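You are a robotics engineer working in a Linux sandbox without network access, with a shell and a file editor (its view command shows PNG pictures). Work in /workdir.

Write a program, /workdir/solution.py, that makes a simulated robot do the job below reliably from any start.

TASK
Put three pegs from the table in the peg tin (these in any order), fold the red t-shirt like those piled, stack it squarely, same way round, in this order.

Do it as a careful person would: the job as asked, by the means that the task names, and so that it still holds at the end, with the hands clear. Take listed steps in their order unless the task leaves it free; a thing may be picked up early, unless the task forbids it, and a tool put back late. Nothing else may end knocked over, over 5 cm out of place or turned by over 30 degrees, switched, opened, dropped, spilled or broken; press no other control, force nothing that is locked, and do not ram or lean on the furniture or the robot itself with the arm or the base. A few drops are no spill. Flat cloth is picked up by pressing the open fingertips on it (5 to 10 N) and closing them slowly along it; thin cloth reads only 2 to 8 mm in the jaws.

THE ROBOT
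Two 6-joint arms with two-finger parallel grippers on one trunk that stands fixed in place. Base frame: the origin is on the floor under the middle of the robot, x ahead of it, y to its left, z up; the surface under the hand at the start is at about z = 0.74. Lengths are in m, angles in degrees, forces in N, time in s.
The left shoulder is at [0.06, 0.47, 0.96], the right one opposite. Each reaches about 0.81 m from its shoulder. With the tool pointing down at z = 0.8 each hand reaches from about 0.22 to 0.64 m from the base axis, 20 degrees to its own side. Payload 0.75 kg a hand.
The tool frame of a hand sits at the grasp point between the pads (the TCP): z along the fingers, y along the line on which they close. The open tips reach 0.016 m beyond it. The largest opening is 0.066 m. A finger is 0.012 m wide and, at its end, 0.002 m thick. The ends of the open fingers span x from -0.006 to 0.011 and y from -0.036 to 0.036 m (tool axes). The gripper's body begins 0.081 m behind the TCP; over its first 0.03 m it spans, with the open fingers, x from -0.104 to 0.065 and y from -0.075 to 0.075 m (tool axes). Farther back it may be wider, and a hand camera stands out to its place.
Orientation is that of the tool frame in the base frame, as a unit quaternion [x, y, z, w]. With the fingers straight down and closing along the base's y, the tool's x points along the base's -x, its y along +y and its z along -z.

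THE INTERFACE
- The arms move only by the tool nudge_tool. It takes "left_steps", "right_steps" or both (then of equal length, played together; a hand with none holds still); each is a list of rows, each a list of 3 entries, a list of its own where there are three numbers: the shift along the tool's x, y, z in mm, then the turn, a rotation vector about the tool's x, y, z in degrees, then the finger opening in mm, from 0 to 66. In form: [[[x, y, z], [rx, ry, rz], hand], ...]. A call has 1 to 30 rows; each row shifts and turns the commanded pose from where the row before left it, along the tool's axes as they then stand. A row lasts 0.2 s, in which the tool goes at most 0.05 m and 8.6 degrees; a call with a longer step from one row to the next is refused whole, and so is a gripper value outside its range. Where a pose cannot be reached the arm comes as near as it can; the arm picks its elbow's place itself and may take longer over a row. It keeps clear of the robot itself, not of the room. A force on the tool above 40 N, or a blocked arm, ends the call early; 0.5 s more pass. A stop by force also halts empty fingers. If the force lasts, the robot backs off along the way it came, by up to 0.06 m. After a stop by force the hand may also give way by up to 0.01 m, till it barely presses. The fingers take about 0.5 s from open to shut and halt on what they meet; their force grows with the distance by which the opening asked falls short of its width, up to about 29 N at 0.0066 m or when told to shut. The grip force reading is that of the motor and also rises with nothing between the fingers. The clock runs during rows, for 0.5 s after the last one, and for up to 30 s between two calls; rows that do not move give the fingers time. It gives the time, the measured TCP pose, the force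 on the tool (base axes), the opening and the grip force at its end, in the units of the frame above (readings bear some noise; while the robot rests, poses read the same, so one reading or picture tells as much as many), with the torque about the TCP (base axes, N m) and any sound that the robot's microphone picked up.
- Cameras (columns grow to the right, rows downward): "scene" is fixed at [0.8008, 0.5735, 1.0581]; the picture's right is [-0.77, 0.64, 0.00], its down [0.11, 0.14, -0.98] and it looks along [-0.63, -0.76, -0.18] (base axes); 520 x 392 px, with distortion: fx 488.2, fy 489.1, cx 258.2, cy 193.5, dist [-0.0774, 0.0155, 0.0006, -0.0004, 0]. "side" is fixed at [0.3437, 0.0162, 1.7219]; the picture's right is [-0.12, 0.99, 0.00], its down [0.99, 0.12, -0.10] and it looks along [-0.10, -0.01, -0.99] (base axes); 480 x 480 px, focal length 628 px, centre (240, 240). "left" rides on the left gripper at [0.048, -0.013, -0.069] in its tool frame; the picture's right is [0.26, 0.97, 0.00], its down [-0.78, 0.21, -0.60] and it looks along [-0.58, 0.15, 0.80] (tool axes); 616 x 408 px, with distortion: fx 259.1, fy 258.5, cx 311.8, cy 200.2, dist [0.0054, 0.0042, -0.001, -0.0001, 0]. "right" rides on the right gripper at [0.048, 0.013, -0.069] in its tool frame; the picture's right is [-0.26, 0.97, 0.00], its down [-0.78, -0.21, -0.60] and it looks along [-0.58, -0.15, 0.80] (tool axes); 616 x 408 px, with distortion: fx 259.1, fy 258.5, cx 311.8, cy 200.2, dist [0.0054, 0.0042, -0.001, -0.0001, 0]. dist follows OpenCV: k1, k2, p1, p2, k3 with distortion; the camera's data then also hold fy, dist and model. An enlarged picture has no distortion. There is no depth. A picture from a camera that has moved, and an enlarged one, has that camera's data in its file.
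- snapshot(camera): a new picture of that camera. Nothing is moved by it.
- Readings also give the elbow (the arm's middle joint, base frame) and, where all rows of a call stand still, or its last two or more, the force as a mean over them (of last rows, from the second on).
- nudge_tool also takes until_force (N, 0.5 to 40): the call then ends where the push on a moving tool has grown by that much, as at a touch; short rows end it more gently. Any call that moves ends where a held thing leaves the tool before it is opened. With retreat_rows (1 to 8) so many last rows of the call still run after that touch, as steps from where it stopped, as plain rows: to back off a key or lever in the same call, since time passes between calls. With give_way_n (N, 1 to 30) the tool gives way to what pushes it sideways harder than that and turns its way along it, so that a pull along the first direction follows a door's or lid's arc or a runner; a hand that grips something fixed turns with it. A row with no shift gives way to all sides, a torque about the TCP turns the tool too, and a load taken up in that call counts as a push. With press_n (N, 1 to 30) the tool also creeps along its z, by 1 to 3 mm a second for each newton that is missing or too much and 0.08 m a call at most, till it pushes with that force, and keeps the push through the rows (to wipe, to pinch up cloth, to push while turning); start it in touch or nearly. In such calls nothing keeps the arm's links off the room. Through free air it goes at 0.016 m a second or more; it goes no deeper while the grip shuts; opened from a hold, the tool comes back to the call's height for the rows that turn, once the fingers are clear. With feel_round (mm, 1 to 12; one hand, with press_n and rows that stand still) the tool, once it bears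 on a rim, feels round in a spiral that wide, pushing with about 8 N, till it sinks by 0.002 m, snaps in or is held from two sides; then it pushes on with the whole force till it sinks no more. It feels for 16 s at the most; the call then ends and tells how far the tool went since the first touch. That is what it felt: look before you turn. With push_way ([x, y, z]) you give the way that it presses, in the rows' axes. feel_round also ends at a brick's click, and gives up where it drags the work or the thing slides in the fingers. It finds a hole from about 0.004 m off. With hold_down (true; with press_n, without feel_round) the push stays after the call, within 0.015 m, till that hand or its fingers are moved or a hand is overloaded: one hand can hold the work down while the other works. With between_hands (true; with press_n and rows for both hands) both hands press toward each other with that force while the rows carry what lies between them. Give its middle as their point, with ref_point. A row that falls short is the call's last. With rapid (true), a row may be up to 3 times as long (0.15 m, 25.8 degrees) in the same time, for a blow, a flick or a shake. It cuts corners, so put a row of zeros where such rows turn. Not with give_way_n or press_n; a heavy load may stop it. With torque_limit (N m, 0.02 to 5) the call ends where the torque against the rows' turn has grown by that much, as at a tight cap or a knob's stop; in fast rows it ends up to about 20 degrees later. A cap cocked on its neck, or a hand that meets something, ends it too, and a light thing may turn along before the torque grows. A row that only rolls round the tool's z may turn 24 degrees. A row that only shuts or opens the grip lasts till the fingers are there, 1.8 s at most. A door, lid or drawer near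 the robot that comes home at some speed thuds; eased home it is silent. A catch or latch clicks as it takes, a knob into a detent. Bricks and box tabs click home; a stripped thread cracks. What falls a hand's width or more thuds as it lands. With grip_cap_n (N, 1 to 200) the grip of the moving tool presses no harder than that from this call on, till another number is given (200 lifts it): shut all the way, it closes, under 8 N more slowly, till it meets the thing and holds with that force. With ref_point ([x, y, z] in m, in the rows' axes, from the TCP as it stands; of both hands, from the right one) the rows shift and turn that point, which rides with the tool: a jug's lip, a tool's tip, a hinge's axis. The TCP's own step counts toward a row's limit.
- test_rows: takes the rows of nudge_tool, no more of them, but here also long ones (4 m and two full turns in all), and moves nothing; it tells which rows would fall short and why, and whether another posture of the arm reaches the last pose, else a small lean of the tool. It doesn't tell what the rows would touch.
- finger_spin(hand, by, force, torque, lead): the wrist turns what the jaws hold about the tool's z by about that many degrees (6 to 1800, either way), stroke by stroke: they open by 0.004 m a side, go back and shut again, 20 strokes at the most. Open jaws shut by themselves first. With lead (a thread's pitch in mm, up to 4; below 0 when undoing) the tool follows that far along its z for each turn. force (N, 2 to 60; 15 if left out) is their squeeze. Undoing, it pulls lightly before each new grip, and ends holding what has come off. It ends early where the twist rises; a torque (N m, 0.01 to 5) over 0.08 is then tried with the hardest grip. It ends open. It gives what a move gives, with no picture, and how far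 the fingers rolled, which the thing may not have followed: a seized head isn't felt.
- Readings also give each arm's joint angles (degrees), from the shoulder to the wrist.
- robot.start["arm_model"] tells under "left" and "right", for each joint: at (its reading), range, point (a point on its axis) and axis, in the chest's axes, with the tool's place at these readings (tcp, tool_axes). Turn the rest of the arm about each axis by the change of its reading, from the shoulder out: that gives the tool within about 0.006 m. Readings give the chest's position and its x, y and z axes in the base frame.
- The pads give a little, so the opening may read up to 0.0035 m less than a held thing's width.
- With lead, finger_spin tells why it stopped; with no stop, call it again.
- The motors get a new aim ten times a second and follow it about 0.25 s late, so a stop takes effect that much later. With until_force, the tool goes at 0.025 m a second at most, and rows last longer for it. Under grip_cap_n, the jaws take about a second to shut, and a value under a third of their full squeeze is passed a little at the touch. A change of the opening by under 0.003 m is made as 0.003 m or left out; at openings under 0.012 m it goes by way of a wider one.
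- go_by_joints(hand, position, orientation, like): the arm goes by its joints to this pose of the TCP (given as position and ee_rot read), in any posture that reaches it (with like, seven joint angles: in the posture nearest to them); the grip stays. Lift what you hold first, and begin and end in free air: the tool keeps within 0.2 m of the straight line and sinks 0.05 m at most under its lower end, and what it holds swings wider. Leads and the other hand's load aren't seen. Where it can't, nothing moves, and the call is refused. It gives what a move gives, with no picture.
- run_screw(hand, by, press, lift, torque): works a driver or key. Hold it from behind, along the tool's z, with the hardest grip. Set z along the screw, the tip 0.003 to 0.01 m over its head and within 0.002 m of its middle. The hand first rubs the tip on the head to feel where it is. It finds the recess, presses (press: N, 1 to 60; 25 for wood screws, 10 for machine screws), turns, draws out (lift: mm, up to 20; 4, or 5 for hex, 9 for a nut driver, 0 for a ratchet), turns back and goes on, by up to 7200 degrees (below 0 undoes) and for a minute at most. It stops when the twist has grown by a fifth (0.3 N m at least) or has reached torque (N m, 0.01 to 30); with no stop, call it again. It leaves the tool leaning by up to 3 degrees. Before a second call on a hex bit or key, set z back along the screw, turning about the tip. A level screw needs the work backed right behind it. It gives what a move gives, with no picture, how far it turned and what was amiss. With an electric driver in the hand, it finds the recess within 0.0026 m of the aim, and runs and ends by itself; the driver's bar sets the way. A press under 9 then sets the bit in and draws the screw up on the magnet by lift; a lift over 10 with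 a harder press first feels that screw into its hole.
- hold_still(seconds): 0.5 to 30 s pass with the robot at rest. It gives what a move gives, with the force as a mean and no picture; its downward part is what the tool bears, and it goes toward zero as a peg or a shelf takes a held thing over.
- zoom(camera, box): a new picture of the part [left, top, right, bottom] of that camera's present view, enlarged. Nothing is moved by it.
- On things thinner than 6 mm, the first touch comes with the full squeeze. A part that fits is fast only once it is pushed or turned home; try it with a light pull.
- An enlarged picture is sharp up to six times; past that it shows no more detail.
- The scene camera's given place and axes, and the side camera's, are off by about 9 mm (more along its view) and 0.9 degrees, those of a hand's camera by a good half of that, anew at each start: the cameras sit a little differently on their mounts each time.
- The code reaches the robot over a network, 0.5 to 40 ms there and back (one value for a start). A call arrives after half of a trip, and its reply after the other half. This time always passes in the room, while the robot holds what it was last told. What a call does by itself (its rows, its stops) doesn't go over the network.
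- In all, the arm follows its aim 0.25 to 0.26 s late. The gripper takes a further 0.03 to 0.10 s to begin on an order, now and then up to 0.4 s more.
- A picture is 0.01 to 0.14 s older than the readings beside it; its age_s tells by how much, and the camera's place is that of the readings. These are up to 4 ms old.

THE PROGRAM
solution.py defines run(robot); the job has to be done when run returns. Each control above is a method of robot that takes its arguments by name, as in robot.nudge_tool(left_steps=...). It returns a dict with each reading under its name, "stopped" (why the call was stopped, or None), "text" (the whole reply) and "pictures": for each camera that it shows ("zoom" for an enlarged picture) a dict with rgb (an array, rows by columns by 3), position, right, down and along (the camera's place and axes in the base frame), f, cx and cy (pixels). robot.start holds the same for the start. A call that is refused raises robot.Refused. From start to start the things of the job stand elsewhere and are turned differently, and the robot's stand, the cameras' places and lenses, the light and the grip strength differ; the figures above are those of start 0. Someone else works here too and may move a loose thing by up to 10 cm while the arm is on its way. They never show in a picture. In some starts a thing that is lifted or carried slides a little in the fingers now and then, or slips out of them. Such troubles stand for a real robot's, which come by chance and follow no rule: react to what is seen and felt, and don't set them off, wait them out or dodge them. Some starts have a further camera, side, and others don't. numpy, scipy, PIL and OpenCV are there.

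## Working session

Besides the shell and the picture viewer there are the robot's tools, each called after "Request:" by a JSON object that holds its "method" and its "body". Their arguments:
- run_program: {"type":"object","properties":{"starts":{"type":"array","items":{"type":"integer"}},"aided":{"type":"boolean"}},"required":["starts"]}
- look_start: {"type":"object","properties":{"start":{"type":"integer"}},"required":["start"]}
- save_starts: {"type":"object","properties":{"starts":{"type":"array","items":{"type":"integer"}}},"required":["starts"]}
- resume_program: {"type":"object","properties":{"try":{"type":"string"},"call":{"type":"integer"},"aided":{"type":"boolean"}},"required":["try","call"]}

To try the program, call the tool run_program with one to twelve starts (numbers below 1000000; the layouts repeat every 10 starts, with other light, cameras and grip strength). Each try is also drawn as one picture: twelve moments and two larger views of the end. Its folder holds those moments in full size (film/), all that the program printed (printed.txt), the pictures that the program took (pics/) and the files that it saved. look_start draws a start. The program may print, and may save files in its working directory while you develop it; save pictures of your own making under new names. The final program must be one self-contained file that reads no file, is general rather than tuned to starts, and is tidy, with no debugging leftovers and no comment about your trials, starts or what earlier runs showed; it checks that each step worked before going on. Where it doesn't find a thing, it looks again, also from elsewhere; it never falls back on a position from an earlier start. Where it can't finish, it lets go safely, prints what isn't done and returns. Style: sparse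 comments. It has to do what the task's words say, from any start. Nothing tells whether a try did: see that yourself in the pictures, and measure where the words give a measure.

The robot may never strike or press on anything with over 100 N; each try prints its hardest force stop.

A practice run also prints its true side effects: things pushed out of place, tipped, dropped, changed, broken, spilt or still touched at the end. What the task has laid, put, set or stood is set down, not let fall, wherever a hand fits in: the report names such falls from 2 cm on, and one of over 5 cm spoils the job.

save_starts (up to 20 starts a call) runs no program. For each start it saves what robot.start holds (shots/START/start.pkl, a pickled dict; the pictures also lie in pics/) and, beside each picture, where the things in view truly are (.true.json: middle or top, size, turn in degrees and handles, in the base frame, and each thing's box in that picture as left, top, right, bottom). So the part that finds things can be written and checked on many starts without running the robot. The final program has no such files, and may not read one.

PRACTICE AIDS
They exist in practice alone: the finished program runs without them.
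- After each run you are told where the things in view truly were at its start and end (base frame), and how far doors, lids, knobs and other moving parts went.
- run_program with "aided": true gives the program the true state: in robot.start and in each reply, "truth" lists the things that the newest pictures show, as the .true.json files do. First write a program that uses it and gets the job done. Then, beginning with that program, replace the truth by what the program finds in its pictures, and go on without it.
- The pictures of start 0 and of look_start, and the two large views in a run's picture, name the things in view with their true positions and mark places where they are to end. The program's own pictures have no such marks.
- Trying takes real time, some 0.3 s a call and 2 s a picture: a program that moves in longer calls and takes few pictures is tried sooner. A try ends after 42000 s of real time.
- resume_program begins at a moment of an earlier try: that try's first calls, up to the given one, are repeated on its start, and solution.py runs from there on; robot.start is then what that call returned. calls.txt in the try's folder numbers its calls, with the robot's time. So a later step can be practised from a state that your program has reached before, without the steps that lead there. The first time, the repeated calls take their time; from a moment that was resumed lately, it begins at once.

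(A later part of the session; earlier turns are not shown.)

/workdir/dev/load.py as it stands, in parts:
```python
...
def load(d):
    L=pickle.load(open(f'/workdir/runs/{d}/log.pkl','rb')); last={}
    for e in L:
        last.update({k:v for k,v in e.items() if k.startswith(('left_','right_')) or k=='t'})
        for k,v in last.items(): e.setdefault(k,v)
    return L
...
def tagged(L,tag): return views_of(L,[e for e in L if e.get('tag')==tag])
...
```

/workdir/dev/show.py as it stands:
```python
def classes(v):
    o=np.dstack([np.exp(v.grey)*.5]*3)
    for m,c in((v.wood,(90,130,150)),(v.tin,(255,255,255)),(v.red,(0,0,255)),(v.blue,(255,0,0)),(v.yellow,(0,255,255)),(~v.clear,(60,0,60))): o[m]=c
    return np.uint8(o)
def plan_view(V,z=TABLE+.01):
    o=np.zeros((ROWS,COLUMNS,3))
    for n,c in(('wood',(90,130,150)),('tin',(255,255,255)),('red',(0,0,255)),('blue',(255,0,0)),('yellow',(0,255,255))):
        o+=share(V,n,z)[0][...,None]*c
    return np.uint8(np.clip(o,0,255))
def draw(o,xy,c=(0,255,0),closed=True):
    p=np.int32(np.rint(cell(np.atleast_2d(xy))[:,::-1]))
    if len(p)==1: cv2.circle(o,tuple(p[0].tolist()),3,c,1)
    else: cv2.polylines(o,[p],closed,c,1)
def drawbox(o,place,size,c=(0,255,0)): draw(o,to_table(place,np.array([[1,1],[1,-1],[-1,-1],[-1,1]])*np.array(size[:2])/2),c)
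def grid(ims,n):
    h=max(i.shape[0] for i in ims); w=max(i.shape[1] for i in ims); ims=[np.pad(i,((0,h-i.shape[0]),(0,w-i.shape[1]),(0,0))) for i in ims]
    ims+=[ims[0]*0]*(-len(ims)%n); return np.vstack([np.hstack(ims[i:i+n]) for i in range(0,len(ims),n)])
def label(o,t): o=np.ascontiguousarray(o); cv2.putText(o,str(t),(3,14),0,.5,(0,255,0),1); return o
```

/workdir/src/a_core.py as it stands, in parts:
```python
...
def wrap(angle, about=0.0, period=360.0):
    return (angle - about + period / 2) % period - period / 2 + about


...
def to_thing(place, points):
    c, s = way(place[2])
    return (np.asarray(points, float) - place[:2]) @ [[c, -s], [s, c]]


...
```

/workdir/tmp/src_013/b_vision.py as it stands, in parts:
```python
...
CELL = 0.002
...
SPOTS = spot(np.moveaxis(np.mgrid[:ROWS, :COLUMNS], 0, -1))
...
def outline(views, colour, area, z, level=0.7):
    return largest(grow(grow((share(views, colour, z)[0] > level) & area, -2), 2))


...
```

View /workdir/tmp/a.png

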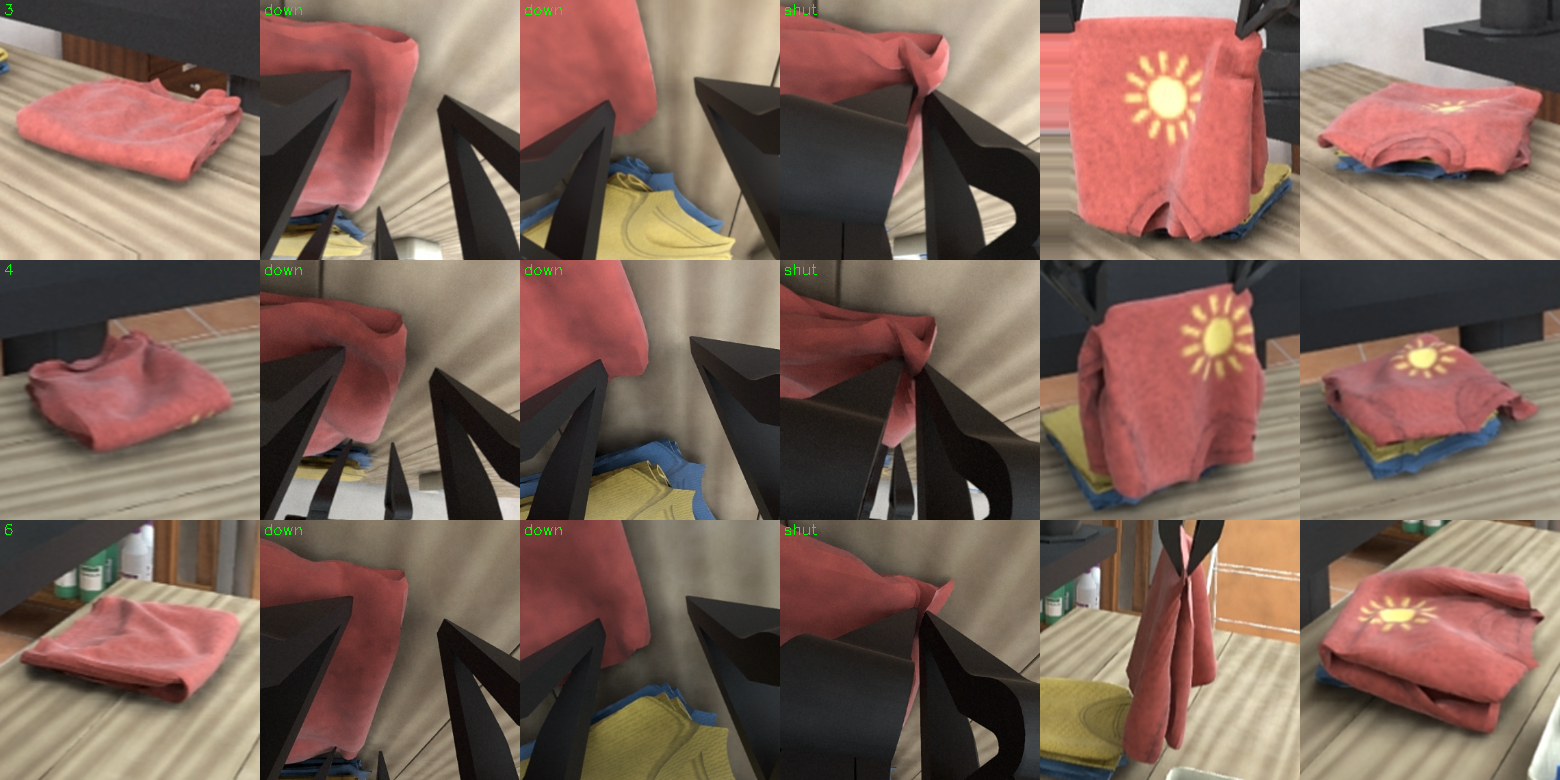

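```bash
cd /workdir; sed -n '/^def largest/,$p' src/b_vision.py | head -190; cat dev/fake.py
```

```text
def largest(mask):
    labels, count = ndimage.label(mask)
    return labels == 1 + np.bincount(labels[mask], minlength=count + 2)[1:].argmax()


class View:
    """A hand camera's picture, sorted into colours as they stand against the table's."""

    def __init__(self, picture, arm, reading):
        self.arm, self.reading = arm, reading
        self.lens = np.array([[picture["f"], 0, picture["cx"]],
                              [0, picture.get("fy", picture["f"]), picture["cy"]], [0, 0, 1]])
        self.given = (np.array(picture["position"]), Rotation.from_matrix(
            np.array([picture["right"], picture["down"], picture["along"]]).T).as_matrix())
        self.offsets = np.zeros(6)
        self.settle()
        rgb = cv2.undistort(picture["rgb"], self.lens, np.array(picture.get("dist", [0.0] * 5)))
        self.grey = np.log(rgb.mean(2) + 6).astype(np.float32)
        red, green, blue = np.moveaxis(np.log(blur(rgb, 0.9) + 6), 2, 0)
        colour = np.dstack([red - green, green - blue, (red + green + blue) / 3])
        seen = self.flat(colour)[cell([0.8, 0])[0].astype(int):cell([0.22, 0])[0].astype(int)]
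        seen = seen[::3, ::3].reshape(-1, 3)
        seen = seen[(seen[:, 2] > 4) & (seen[:, 2] < 5.45) & (norm(seen[:, :2] - [0.07, 0.14]) < 0.15)]
        wood = np.median(seen, 0) if len(seen) > 50 else np.array([0.07, 0.14, 5.0])
        warm, yellow, light = np.moveaxis(colour - wood, 2, 0)
        dull = (abs(warm) < 0.25) & (abs(yellow + 0.08) < 0.25)
        self.clear = ~grow(grow((light < -2) | dull & (light < -0.85), -3), 7)
        self.red = (warm - yellow > 0.3) & (yellow < 0.12)
        self.blue = (warm + yellow < -0.5) & (warm < -0.12)
        self.yellow = (yellow - warm > 0.19) & (yellow > 0.15)
        self.tin = dull & (warm + yellow < -0.085) & (warm < -0.02)
        self.wood = (abs(warm) < 0.07) & (abs(yellow) < 0.11) & (abs(light) < 0.7) & ~self.tin

    def settle(self):
        """Puts the camera where the offsets say it is."""
        turn, shift = self.arm.bend(*self.reading)
        tool, mount = turn @ self.reading[1], self.arm.offsets[6:]
        self.place = turn @ self.given[0] + shift + tool @ mount[3:] + self.offsets[3:]
        self.axes = spin(self.offsets[:3] + tool @ mount[:3]) @ turn @ self.given[1]

    def flat(self, image, z=TABLE):
        """The image as it falls on the level plane at that height."""
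        plane = np.array([[0, -CELL, CORNER[0]], [-CELL, 0, CORNER[1]], [0, 0, z]])
        plane[:, 2] -= self.place
        out = cv2.warpPerspective(image.astype(np.float32), self.lens @ self.axes.T @ plane,
                                  (COLUMNS, ROWS), flags=cv2.INTER_LINEAR | cv2.WARP_INVERSE_MAP)
        out[SPOTS @ self.axes[:2, 2] < self.place @ self.axes[:, 2] - z * self.axes[2, 2] + 0.01] = 0
        return out

    def shows(self, mask, z=TABLE):
        steep = norm(SPOTS - self.place[:2]) < 2.2 * (self.place[2] - z)
        return (self.flat(mask, z) > 0.98) & steep

    def rays(self, xy):
        return (np.c_[xy, np.full(len(xy), TABLE)] - self.place) @ self.axes

    def hits(self, rays):
        """Where the rays meet the table, and how that moves with the arm's and the view's offsets."""
        rays = rays @ self.axes.T
        rays *= (TABLE - self.place[2]) / rays[:, 2:]
        slide = np.eye(3)[:2] - rays[:, :2, None] / rays[:, 2, None, None] * [0, 0, 1]
        change = np.concatenate([np.cross(rays[:, None], slide), slide], 2)
        points, axes = self.arm.joints(*self.reading)
        joints = np.c_[axes, np.cross(axes, self.place - points)].T
        return (self.place + rays)[:, :2], change @ np.c_[joints, np.kron(np.eye(2), self.reading[1]), np.eye(6)]

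    def grain(self, sigma):
        mask = self.shows(grow(grow(self.wood, 1), -4) & self.clear).astype(np.float32)
        grey = self.flat(self.grey) * mask
        fine, coarse = (blur(grey, s) / (blur(mask, s) + 1e-4) for s in (sigma, 4 * sigma))
        return (fine - coarse) * mask, mask


def match_grain(first, second, search, size=64):
    """Patches of the table in two views: their spots in each, and how sharply they agree."""
    def product(image, patch):
        return cv2.matchTemplate(image, patch, cv2.TM_CCORR)

    shared = cv2.blur(first[1] * second[1], (size, size))
    second = [np.pad(image, search) for image in second]
    shifts = np.moveaxis(np.mgrid[-search:search + 1, -search:search + 1], 0, -1).reshape(-1, 2)
    found = []
    for row in range(0, ROWS - size, size * 2 // 3):
        for col in range(0, COLUMNS - size, size * 2 // 3):
            if shared[row + size // 2, col + size // 2] < 0.4:
                continue
            a, a_mask = (image[row:row + size, col:col + size] for image in first)
            b, b_mask = (image[row:row + size + 2 * search, col:col + size + 2 * search] for image in second)
            score = product(b, a) / np.sqrt(np.maximum(product(b * b, a_mask) * product(b_mask, a * a), 1e-9))
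            score = np.where(product(b_mask, a_mask) > 0.3 * size * size, score, 0).ravel()
            best, peak = shifts[score.argmax()], min(score.max(), 1)
            if peak < 0.55 or abs(best[0]) == search:
                continue
            weight = np.exp((score - score.max()) / (0.05 * (1.05 - peak)))
            weight /= weight.sum()
            mean = weight @ shifts
            spread = (shifts - mean).T * weight @ (shifts - mean) + 0.15 * np.eye(2)
            spread[1, 1] += 4 * search ** 2 * (abs(best[1]) == search)
            y, x = best + search
            middle = np.argwhere(a_mask * b_mask[y:y + size, x:x + size]).mean(0) + [row, col]
            found.append((spot(middle), spot(middle + mean), np.linalg.cholesky(np.linalg.inv(spread)).T / CELL))
    return [np.array(column) for column in zip(*found)]


def calibrate(arms, views):
    """Finds the arms' offsets under which the table looks alike in all views; True if it does."""
    spread = np.r_[np.tile(np.r_[np.radians([0.7, 0.4, 0.4, 2, 2, 2.5, 0.4, 0.4, 0.4]), [0.0035] * 3], 2),
                   np.tile(np.r_[np.radians([0.12] * 3), [0.0006] * 3], len(views))]
    index = [np.r_[12 * arms.index(v.arm) + np.arange(12), 24 + 6 * k + np.arange(6)] for k, v in enumerate(views)]
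    offsets = np.concatenate([thing.offsets for thing in arms + views])
    for sigma, search in ((2.2, 26), (1.6, 16), (1.1, 9), (0.8, 5)):
        grains = [view.grain(sigma) for view in views]
        pairs = [(i, j, match_grain(grains[i], grains[j], search)) for i in range(len(views)) for j in range(i)]
        pairs = [(i, j, views[i].rays(m[0]), views[j].rays(m[1]), m[2]) for i, j, m in pairs if m]
        for tolerance in (12, 8, 6, 4, 3, 2, 2, 2):
            normal, slope, misses = np.diag(spread ** -2), offsets / spread ** 2, []
            for i, j, rays_i, rays_j, sharpness in pairs:
                (a, by_a), (b, by_b) = views[i].hits(rays_i), views[j].hits(rays_j)
                miss = np.einsum("nab,nb->na", sharpness, a - b)
                change = np.zeros((len(miss), 2, len(offsets)))
                change[..., index[i]] += sharpness @ by_a
                change[..., index[j]] -= sharpness @ by_b
                change = change.reshape(-1, len(offsets))
                weighted = change.T * np.repeat(0.25 / (1 + (norm(miss) / tolerance) ** 2), 2)
                normal += weighted @ change
                slope += weighted @ miss.ravel()
                misses.extend(norm(miss))
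            offsets = offsets - np.linalg.solve(normal, slope)
            parts = np.split(offsets, np.r_[12, 24 + 6 * np.arange(len(views))])
            for thing, part in zip(arms + views, parts):
                thing.offsets = part
            for view in views:
                view.settle()
    return len(misses) > 60 and np.percentile(misses, 75) < 1.0


def share(views, colour, z):
    """For each cell at that height: which share of the views that see it show the colour; and how many do."""
    seen = [view.shows(view.clear, z) for view in views]
    count = np.sum(seen, 0)
    shown = np.sum([view.flat(getattr(view, colour), z) * s for view, s in zip(views, seen)], 0)
    return (shown / np.maximum(count, 1)).astype(np.float32), count


def lattice(length, width, step):
    u, v = (np.linspace(-side / 2, side / 2, int(round(side / step)) + 1) for side in (length, width))
    return np.stack(np.meshgrid(u, v), -1).reshape(-1, 2)


def box_depth(points, length, width, rounding=0.0):
    """How far inside a box with round corners the points lie; below 0 outside."""
    over = abs(points) - [length / 2 - rounding, width / 2 - rounding]
    return rounding - norm(np.maximum(over, 0)) - np.minimum(over.max(-1), 0)


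def refine(evidence, points, weights, place, reach=0.006):
    """The place near this one where the weighted points gather most evidence, and how much."""
    scale = np.array([reach, reach, np.degrees(reach / norm(points).max())])
    best = minimize(lambda d: -weights @ sample(evidence, to_table(place + d * scale, points)), np.zeros(3),
                    method="Nelder-Mead",
                    options={"initial_simplex": np.r_[np.zeros((1, 3)), np.eye(3)], "xatol": 0.05, "fatol": 1})
    return place + best.x * scale, -best.fun


def search(evidence, points, weights, angles, allowed, shrink=2):
    """The same, among all the allowed cells and the angles."""
    small = blur(evidence, shrink / 2)[::shrink, ::shrink]
    half = int(norm(points).max() / CELL / shrink) + 2
    best = -np.inf, None
    for angle in angles:
        kernel = np.zeros((2 * half + 1,) * 2, np.float32)
        at = np.rint(half - to_table([0, 0, angle], points) / CELL / shrink).astype(int)
        np.add.at(kernel, tuple(at.T), weights)
        score = cv2.filter2D(small, -1, kernel, borderType=cv2.BORDER_CONSTANT)
        score[~allowed[::shrink, ::shrink]] = -1e9
        if score.max() > best[0]:
            best = score.max(), np.r_[spot(shrink * np.array(np.unravel_index(score.argmax(), score.shape))), angle]
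    return refine(blur(evidence, 0.8), points, weights, best[1], CELL * shrink)


def contrast(inside, outside):
    return inside / inside.sum() - outside / outside.sum()


# ---------------------------------------------------------------- things

PEG = np.array([0.08, 0.018, 0.016])
TIN = np.array([0.138, 0.108, 0.04])
TIN_FLOOR = TABLE + 0.004

# dry run of solution.py against a kinematic stub with drawn pictures (catches typos and reach problems)
import json,os,importlib.util,time
exec(open('/workdir/dev/load.py').read())
import traceback
def m_who(): return '<'.join([f.name for f in traceback.extract_stack()[::-1] if f.name not in('m_who','nudge_tool','call','move','travel','_w','run','<module>')][:3])
def tips(p,R): return p+R@TIP
class Fake:
    class Refused(Exception): pass
    def __init__(s,k,slip=()):
        s.start=pickle.load(open(f'/workdir/shots/{k}/start.pkl','rb')); s.slip=slip; s.takes=0
        T={(t['name'],tuple(t['centre'])):t for f in sorted(glob.glob(f'/workdir/shots/{k%10}/pics/*.true.json')) for t in json.load(open(f))['things'] if 'centre' in t}
        get=lambda n:[np.r_[t['centre'][:2],t.get('yaw',0)] for t in T.values() if t['name']==n]
        s.pegs=get('peg'); s.tin=get('peg tin')[0]; s.pile=get('folded yellow t-shirt')[0]+[0,0,90]
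        t=[t for t in T.values() if t['name']=='red t-shirt'][0]; oc=np.array(t['own_corners'])[:,:2]; c=np.array(t['centre'][:2])
        s.cloth=SPOTS[filled(cv2.convexHull(np.float32([oc[1],oc[0]+.35*(oc[0]-c),c+.09*unit(2*c-oc[0]-oc[1]),oc[2]]))[:,0])]; s.cz=TABLE+.004
        s.o=dict(s.start); s.arm={h:Arm(h,s.start) for h in HANDS}; s.held={}; s.g={h:66 for h in HANDS}
        s.P={h:(np.array(s.o[h+'_position']),Rotation.from_quat(s.o[h+'_ee_rot']).as_matrix()) for h in HANDS}
        s.mount={}
        for h in HANDS:
            p=s.start['pictures'][h]; t,R=s.P[h]; s.mount[h]=(R.T@(p['position']-t),R.T@np.array([p['right'],p['down'],p['along']]).T)
        rng=np.random.default_rng(k); s.wood=np.exp(blur(rng.normal(size=(ROWS,COLUMNS)),2)*.6)[...,None]*[170,158,137.]
        s.wood[(SPOTS[...,0]<.18)|(SPOTS[...,1]>.34)]=(60,60,60)
        s.pics=dict(s.start['pictures']); s.start['pictures']=dict(s.pics,**{h:s.snapshot(h)['pictures'][h] for h in HANDS})
    def snapshot(s,camera):
        if camera not in HANDS: return {'pictures':{camera:s.pics[camera]},'text':'','stopped':None}
        t,R=s.P[camera]; p=dict(s.pics[camera]); C=t+R@s.mount[camera][0]; A=R@s.mount[camera][1]
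        K=np.array([[p['f'],0,p['cx']],[0,p['fy'],p['cy']],[0,0,1]]); im=np.full((408,616,3),60,np.float32)
        def put(col,mask,z):
            H=np.array([[0,-CELL,CORNER[0]],[-CELL,0,CORNER[1]],[0,0,z]]); H[:,2]-=C
            mask=mask&(SPOTS@A[:2,2]>C@A[:,2]-z*A[2,2]+.02)
            m=cv2.warpPerspective(np.float32(mask),K@A.T@H,(616,408))[...,None]
            if np.ndim(col)==3: col=cv2.warpPerspective(np.float32(col),K@A.T@H,(616,408))
            im[:]=im*(1-m)+m*col
        box=lambda p,l,w,r=0: box_depth(to_thing(p,SPOTS),l,w,r)
        put(s.wood,np.ones((ROWS,COLUMNS),bool),TABLE); d=box(s.tin,.138,.108,.012)
        put((170,175,175),d>0,TABLE+.004)
        for z in(.008,.016): put((40,90,200),np.any([box(q,.08,.017)>0 for q in s.pegs],0),TABLE+z)
        for z in(.01,.02,.03): put((170,175,175),(d>0)&(d<.008),TABLE+z)
        put((230,235,235),(d>0)&(d<.004),TABLE+.04)
        m=box(s.pile,.229,.189)>0; put((40,90,200),m,TABLE+.012)
        put((200,180,80),m,TABLE+.034); put((160,144,64),m&(abs(norm(SPOTS-to_table(s.pile,[.12,0]))-.05)<.002),TABLE+.04)
        m=np.zeros((ROWS,COLUMNS),bool); i=np.clip(np.rint(cell(s.cloth)).astype(int),0,[ROWS-1,COLUMNS-1]); m[i[:,0],i[:,1]]=1
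        put((190,80,80),grow(grow(m,2),-2),s.cz)
        real=s.pics[camera]['rgb']; f=largest(grow(real.mean(2)<70,-4)&(np.arange(616)<300))|largest(grow(real.mean(2)<70,-4)&(np.arange(616)>320)); f[:110]=0; im[f]=30
        p.update(rgb=np.uint8(im.clip(0,255)),position=C.tolist(),right=A[:,0].tolist(),down=A[:,1].tolist(),along=A[:,2].tolist(),dist=[0.]*5)
        return {'pictures':{camera:p},'text':'','stopped':None}
    def bad(s,h,p,R):
        a=s.arm[h]; return not a.reaches(a.true_pose(p,R),-.002) or (lambda q:q[4]>base_lean(q)+4)(a.true_pose(p,R))
    def test_rows(s,**k):
        for h in HANDS:
            p,R=s.P[h]
            for d,r,g in k.get(h+'_steps',[]):
                p=p+R@d/1000; R=R@spin(np.radians(r))
                if s.bad(h,p,R): return {'text':'would fall short'}
        return {'text':'every row is in reach'}
    def hold_still(s,seconds): return s.o
    def nudge_tool(s,**k):
        hs=[h for h in HANDS if h+'_steps' in k]; n=len(k[hs[0]+'_steps']); assert 0<n<=30; worst=(1,); text=''; m=3 if k.get('rapid') else 1
        for i in range(n):
            for h in hs:
                d,r,g=k[h+'_steps'][i]; p,R=s.P[h]
                assert norm(d)<=50*m and norm(r)<=8.6*m and 0<=g<=66,(d,r,g)
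                p=p+R@d/1000; R=R@spin(np.radians(r))
                if s.bad(h,p,R): text='out of reach'; print('  REACH',m_who(),h,s.arm[h].true_pose(p,R).round(3).tolist()); continue
                s.P[h]=p,R; t=tips(p,R); yaw=s.arm[h].true_pose(p,R)[3]; H=s.held.get(h)
                if t[2]<TABLE+.03 and g>60 and box_depth(to_thing(s.pile,t[:2]),.229,.189)>-.0095:
                    if getattr(s,'push',None) is None: s.push=(h,to_thing([*t[:2],yaw],s.pile[:2]+(box_depth(to_thing(s.pile,t[:2]),.229,.189)+.009)*way(wrap(s.pile[2],bearing(s.pile[:2]-t[:2]),90))),s.pile[2]-yaw,to_thing(s.pile,s.cloth))
                    s.pile=np.r_[to_table([*t[:2],yaw],s.push[1]),yaw+s.push[2]]
                    if s.cz>TABLE+.04: s.cloth=to_table(s.pile,s.push[3])
                    s.last=t
                elif getattr(s,'push',None) and s.push[0]==h and t[2]>TABLE+.03: s.push=None
                if g==0 and s.g[h]>0:
                    for j,q in enumerate(s.pegs):
                        if norm(q[:2]-t[:2])<.015 and t[2]<TABLE+.02: s.held[h]=dict(kind='peg',j=j,yaw=yaw-q[2],w=.0147)
                    if h not in s.held and abs(box_depth(to_thing(s.tin,t[:2]),.138,.108))<.012 and t[2]<TABLE+.04: s.held[h]=dict(kind='tin',off=s.tin[:2]-t[:2],w=.002)
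                    if h not in s.held and norm(s.cloth-t[:2]).min()<.015 and t[2]<s.cz+.02:
                        s.takes+=1
                        if s.takes not in s.slip: s.held[h]=dict(kind='cloth',at=t[:2],top=0,w=.003,yaw=yaw,two=len(hs)==2)
                elif H and g>0:
                    del s.held[h]
                    if H['kind']=='peg': s.pegs[H['j']]=np.r_[t[:2],yaw-H['yaw']]
                    if H['kind']=='tin':
                        for q in s.pegs: q[:2]+=(t[:2]+H['off']-s.tin[:2])*(norm(q[:2]-s.tin[:2])<.06)
                        s.tin[:2]=t[:2]+H['off']
                    if H['kind']=='cloth':
                        mv=t[:2]-H['at']; o=tips(*s.P[HANDS[h=='left']]); mid=(t+o)/2; two=H['two']
                        if t[1]<-.08 and mid[1]<-.12 and two:
                            s.cloth=to_table(s.pile,lattice(.225,.185,.002)); s.cz=TABLE+.055
                        elif H['top']>1.11:
                            if h=='left':
                                far=mid[0]>.45; sh=abs(t[1]-o[1])<.2815 or abs(t[1]-o[1])>.287
                                s.cloth=SPOTS[filled(to_table([mid[0]-.388,mid[1],182] if far else [mid[0]-.048,mid[1],178] if sh else [mid[0]+.388,mid[1],-2],SHIRT))]
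                        elif two and abs(t[0]-o[0])>.15:
                            s.cloth=SPOTS[filled(np.array([[.265,-.02],[.51,-.02],[.45,.22],[.32,.22]]))]
                        elif norm(mv)>.02:
                            e=(s.cloth-(t[:2]+H['at'])/2)@unit(mv); f=(e<0)&(norm(s.cloth-H['at'])<.2); s.cloth[f]-=2*e[f,None]*unit(mv)
                elif H and H['kind']=='cloth': H['top']=max(H['top'],t[2])
                s.g[h]=g
            if text: break
            gap=hand_gap(*[s.arm[h].true_pose(*s.P[h]) for h in HANDS])
            if gap<min(.03,worst[0]): worst=(round(gap,3),i,n,*[s.arm[h].true_pose(*s.P[h]).round(2).tolist() for h in HANDS])
        if worst[0]<1: print('  GAP',m_who(),*worst)
        o=dict(s.o,text=text,stopped=None,t=round(s.o['t']+.5+.2*n,1),pictures={})
        for h in HANDS:
            p,R=s.P[h]; o[h+'_position']=(p+[0,0,max(TABLE-tips(p,R)[2],0)]).tolist(); o[h+'_ee_rot']=Rotation.from_matrix(R).as_quat().tolist()
            o[h+'_gripper_width']=max(s.g[h]/1000,s.held.get(h,{}).get('w',0))
        s.o=o; return o
for k in sys.argv[1].split(','):
    os.system(f'rm -rf /workdir/runs/fake{k}; mkdir /workdir/runs/fake{k}'); os.chdir(f'/workdir/runs/fake{k}')
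    sp=importlib.util.spec_from_file_location('s','/workdir/solution.py'); m=importlib.util.module_from_spec(sp); sp.loader.exec_module(m)
    r=Fake(int(k),[int(x) for x in sys.argv[2:]]); t0=time.time(); m.run(r)
    q=to_thing(r.pile,r.cloth); print(k,'sim',r.o['t'],'real',round(time.time()-t0),'cloth',q.min(0).round(3),q.max(0).round(3),'pegs in',sum(box_depth(to_thing(r.tin,p[:2]),.13,.1)>0 for p in r.pegs))
```

```bash
cd /workdir; sed -n '/^TIN_FLOOR/,$p' src/b_vision.py; cat dev/build.sh; python - <<'E'
import json,glob
for k in range(10):
    T={t['name']:t for f in sorted(glob.glob(f'/workdir/shots/{k}/pics/*.true.json')) for t in json.load(open(f))['things'] if 'folded' in t['name']}
    print(k,[(n[7:11],t['centre'],t.get('yaw'),t.get('size')) for n,t in T.items()])
E
```

```text
TIN_FLOOR = TABLE + 0.004


def filled(xy):
    return cv2.fillPoly(np.zeros((ROWS, COLUMNS), np.uint8), [np.int32(np.rint(cell(xy)[:, ::-1]))], 1) > 0


def distance_to(mask):
    return cv2.distanceTransform(np.uint8(~mask), cv2.DIST_L2, 5) * CELL


def find_table(views):
    wood = largest(grow(share(views, "wood", TABLE)[0] > 0.55, -5))
    table = np.ones_like(wood)
    for axis in (0, 1):
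        lines = np.ma.array(SPOTS[..., axis], mask=~wood)
        low, high = np.ma.median(lines.min(axis)), np.ma.median(lines.max(axis))
        table &= (SPOTS[..., axis] > low - 0.014) & (SPOTS[..., axis] < high + 0.014)
    return table


def find_pegs(views, tin, area, near=None):
    """The places of the pegs that lie in the area, outside the tin."""
    blue, _ = share(views, "blue", TABLE + 0.7 * PEG[2])
    evidence = np.maximum(2 * blue - 1, 0) * area * (box_depth(to_thing(tin, SPOTS), *TIN[:2]) < 0)
    wood = np.maximum(share(views, "wood", TABLE)[0], blue)
    allowed = area if near is None else area & (norm(SPOTS - near[:2]) < 0.025)
    points = lattice(0.11, 0.046, 0.002)
    depth = box_depth(points, *PEG[:2])
    weights = contrast(depth > 0, depth < -0.003)
    pegs = []
    while allowed.any() and len(pegs) < (6 if near is None else 1):
        place, score = search(evidence, points, weights, range(0, 180, 12), allowed)
        if score < 0.42:
            break
        if near is not None or sample(wood, to_table(place, points[depth < -0.008])).mean() > 0.55:
            pegs.append(place)
        evidence[box_depth(to_thing(place, SPOTS), *PEG[:2]) > -0.004] = 0
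    return pegs


def find_tin(views, area):
    """The tin's place by its colour, then by the bright line of its rim; None if it isn't seen."""
    z = TABLE + TIN[2]
    tin, count = share(views, "tin", z)
    wood, _ = share(views, "wood", z)
    points = lattice(0.19, 0.16, 0.004)
    depth = box_depth(points, *TIN[:2], 0.012)
    place, score = search(tin - wood, points, contrast(depth > 0, depth < 0), range(0, 180, 10), area, 3)
    if score < 0.6:
        return None
    seen = [view.shows(view.clear, z) for view in views]
    greys = [view.flat(view.grey, z) for view in views]
    ridge = sum(np.clip(blur(g, 0.7) - blur(g, 2.5), -0.12, 0.12) * grow(s, -3) for g, s in zip(greys, seen))
    points = lattice(0.15, 0.12, 0.001)
    points = points[abs(box_depth(points, *TIN[:2], 0.012) - 0.001) < 0.0006]
    place, _ = search(ridge / np.maximum(count, 1), points, np.ones(len(points)) / len(points),
                      place[2] + np.arange(-12, 13, 2), norm(SPOTS - place[:2]) < 0.025, 1)
    return place


def tin_stays(before, now, tin):
    """Compares two views from one place: False if bare table shows where the tin was."""
    z = TABLE + TIN[2]
    was = grow(before.shows(before.tin & before.clear, z), -2) & (box_depth(to_thing(tin, SPOTS), *TIN[:2]) > -0.04)
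    return (was & now.shows(now.wood & now.clear, z)).sum() < 0.06 * was.sum()


class Bundle:
    """The outline of a folded garment: its place (the angle along its length), size and height."""

    def __init__(self, mask, z):
        self.mask, self.z = mask, z
        middle, size, angle = cv2.minAreaRect(np.float32(SPOTS[mask]))
        self.place = np.r_[middle, angle + 90 * (size[1] > size[0])]
        self.length, self.width = max(size) + CELL, min(size) + CELL

    def follow(self, seen):
        self.place = np.r_[seen.place[:2], wrap(seen.place[2], self.place[2], 90)]
        self.mask = box_depth(to_thing(self.place, SPOTS), self.length, self.width) > 0


def outline(views, colour, area, z, level=0.7):
    return largest(grow(grow((share(views, colour, z)[0] > level) & area, -2), 2))


def agreed_height(views, colour, area, heights):
    """The height at which the views agree best on the outline of the coloured thing."""
    def doubt(z):
        part, _ = share(views, colour, z)
        return (part * (1 - part))[area].sum()
    return min(heights, key=doubt)


def find_pile(views, area):
    """The top shirt of the pile, with the angle toward its collar; None if it isn't seen."""
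    rough = outline(views, "yellow", area, TABLE + 0.03)
    if rough.sum() * CELL ** 2 < 0.025:
        return None
    around = grow(rough, 20)
    z = agreed_height(views, "yellow", around, TABLE + np.arange(0.01, 0.08, 0.004))
    pile = Bundle(outline(views, "yellow", around, z), z + 0.008)
    if pile.mask.sum() * CELL ** 2 < 0.85 * pile.length * pile.width:
        return None
    along, across = np.moveaxis(to_thing(pile.place, SPOTS), -1, 0)
    seams = []
    for view in views:
        grey = view.flat(view.grey, pile.z)
        seen = grow(view.shows(view.clear & view.yellow, pile.z), -4) & (abs(across) < 0.3 * pile.width)
        lines = (blur(grey, 0.7) - blur(grey, 2)) ** 2
        ends = [lines[seen & (end * along > 0.25 * pile.length)] for end in (1, -1)]
        if min(map(len, ends)) > 300:
            seams.append(np.log(ends[0].mean() / ends[1].mean()))
    if not seams:
        return None
    pile.place[2] = wrap(pile.place[2] + 180 * (np.mean(seams) < 0))
    return pile


#!/bin/sh
# usage: dev/build.sh dev/expN.py
cd /workdir; cat src/[a-y]_*.py dev/ids.py dev/spy.py $1 > solution.py; python -m pyflakes solution.py 2>/dev/null; python -c "import ast;ast.parse(open('solution.py').read())"
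0 [('yell', [0.38, -0.444, 0.771], -89.0, [0.189, 0.229, 0.021]), ('blue', [0.38, -0.453, 0.75], -92.0, [0.189, 0.229, 0.021])]
1 [('yell', [0.427, -0.459, 0.771], -95.0, [0.189, 0.229, 0.021]), ('blue', [0.425, -0.472, 0.75], -97.0, [0.189, 0.229, 0.021])]
2 [('yell', [0.374, -0.487, 0.771], -63.0, [0.189, 0.229, 0.021]), ('blue', [0.377, -0.499, 0.75], -66.0, [0.189, 0.229, 0.021])]
3 [('yell', [0.42, -0.393, 0.771], -95.0, [0.189, 0.229, 0.021]), ('blue', [0.418, -0.406, 0.75], -98.0, [0.189, 0.229, 0.021])]
4 [('yell', [0.49, -0.375, 0.771], -103.0, [0.189, 0.229, 0.021]), ('blue', [0.486, -0.385, 0.75], -106.0, [0.189, 0.229, 0.021])]
5 [('yell', [0.403, -0.425, 0.771], -77.0, [0.189, 0.229, 0.021]), ('blue', [0.405, -0.428, 0.75], -79.0, [0.189, 0.229, 0.021])]
6 [('yell', [0.462, -0.544, 0.771], -81.0, [0.189, 0.229, 0.021]), ('blue', [0.464, -0.546, 0.75], -84.0, [0.189, 0.229, 0.021])]
7 [('yell', [0.37, -0.381, 0.771], -79.0, [0.189, 0.229, 0.021]), ('blue', [0.372, -0.383, 0.75], -82.0, [0.189, 0.229, 0.021])]
8 [('yell', [0.466, -0.4, 0.771], -72.0, [0.189, 0.229, 0.021]), ('blue', [0.468, -0.405, 0.75], -74.0, [0.189, 0.229, 0.021])]
9 [('yell', [0.383, -0.341, 0.771], -74.0, [0.189, 0.229, 0.021]), ('blue', [0.385, -0.344, 0.75], -76.0, [0.189, 0.229, 0.021])]
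```

```bash
cd /workdir; python - <<'E'
exec(open('/workdir/dev/load.py').read())
for s in (20,22,24,26,28,30,31,21,25):
    L=load(f'013_start{s}')
    tags=list(dict.fromkeys(e['tag'] for e in L if e.get('tag') and '>' not in e['tag']))
    use=[[t for t in tags if t.endswith('fold_side')][-1]]+[t for t in tags if t.endswith('.fold')][-1:]
    for t in use:
        V=tagged(L,t); out=[]
        for z in (.746,.754,.762):
            m=outline(V,'red',SPOTS[...,0]>.18,z,.7); P=SPOTS[m]
            c,sz,a=cv2.minAreaRect(np.float32(P)); a=wrap(a,0,90); q=to_thing(np.r_[c,a],P)
            w=[np.ptp(q[abs(q[:,0]-u)<.006,1])+CELL for u in np.linspace(q[:,0].min()+.04,q[:,0].max()-.02,5)]
            out.append(f"L{np.ptp(q[:,0])+CELL:.3f} W{np.ptp(q[:,1])+CELL:.3f} "+' '.join(f'{1000*x:.0f}' for x in w))
        print(s,t[:9],'|'.join(out))
E
```

```text
20 10.fold_s L0.442 W0.216 184 204 208 216 198|L0.434 W0.216 182 198 206 216 198|L0.424 W0.216 174 190 198 216 200
20 11.fold L0.222 W0.222 214 218 220 216 206|L0.218 W0.222 218 220 222 218 210|L0.216 W0.222 216 218 222 218 210
22 11.fold_s L0.434 W0.198 169 177 187 197 192|L0.425 W0.199 169 175 185 197 192|L0.415 W0.201 162 167 177 199 193
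22 12.fold L0.226 W0.208 204 206 208 202 192|L0.222 W0.212 206 208 208 204 194|L0.222 W0.210 208 206 208 204 194
24 9.fold_si L0.450 W0.192 172 178 178 186 170|L0.443 W0.193 166 178 180 188 172|L0.430 W0.190 160 168 174 190 176
24 10.fold L0.224 W0.202 186 192 196 200 198|L0.220 W0.202 188 192 198 200 198|L0.216 W0.202 186 194 198 202 200
26 9.fold_si L0.441 W0.191 188 188 186 188 172|L0.430 W0.190 184 184 188 188 172|L0.420 W0.194 176 174 178 192 174
26 10.fold L0.226 W0.206 188 202 204 200 192|L0.222 W0.208 188 204 206 200 192|L0.218 W0.206 182 202 206 202 192
28 9.fold_si L0.436 W0.187 184 186 180 168 140|L0.427 W0.184 178 182 178 168 142|L0.418 W0.181 170 178 174 170 146
28 11.fold L0.227 W0.201 188 189 192 194 201|L0.220 W0.202 184 186 190 196 200|L0.216 W0.202 178 180 190 198 202
30 9.fold_si L0.438 W0.194 184 186 190 194 160|L0.430 W0.195 178 180 186 194 160|L0.419 W0.198 168 173 177 196 164
30 10.fold L0.225 W0.201 196 195 198 198 198|L0.221 W0.202 196 197 199 200 200|L0.219 W0.202 194 193 197 200 201
31 9.fold_si L0.441 W0.179 164 172 174 176 162|L0.432 W0.181 162 172 176 178 162|L0.420 W0.178 154 164 168 178 164
31 11.fold L0.217 W0.206 204 200 196 194 184|L0.215 W0.205 204 202 198 194 186|L0.211 W0.204 200 202 198 196 186
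21 10.fold_s L0.428 W0.178 165 173 175 177 169|L0.420 W0.180 165 170 175 178 171|L0.414 W0.181 157 161 166 178 174
25 9.fold_si L0.459 W0.194 171 178 181 189 167|L0.452 W0.194 167 173 180 190 169|L0.440 W0.194 160 165 171 192 173
```

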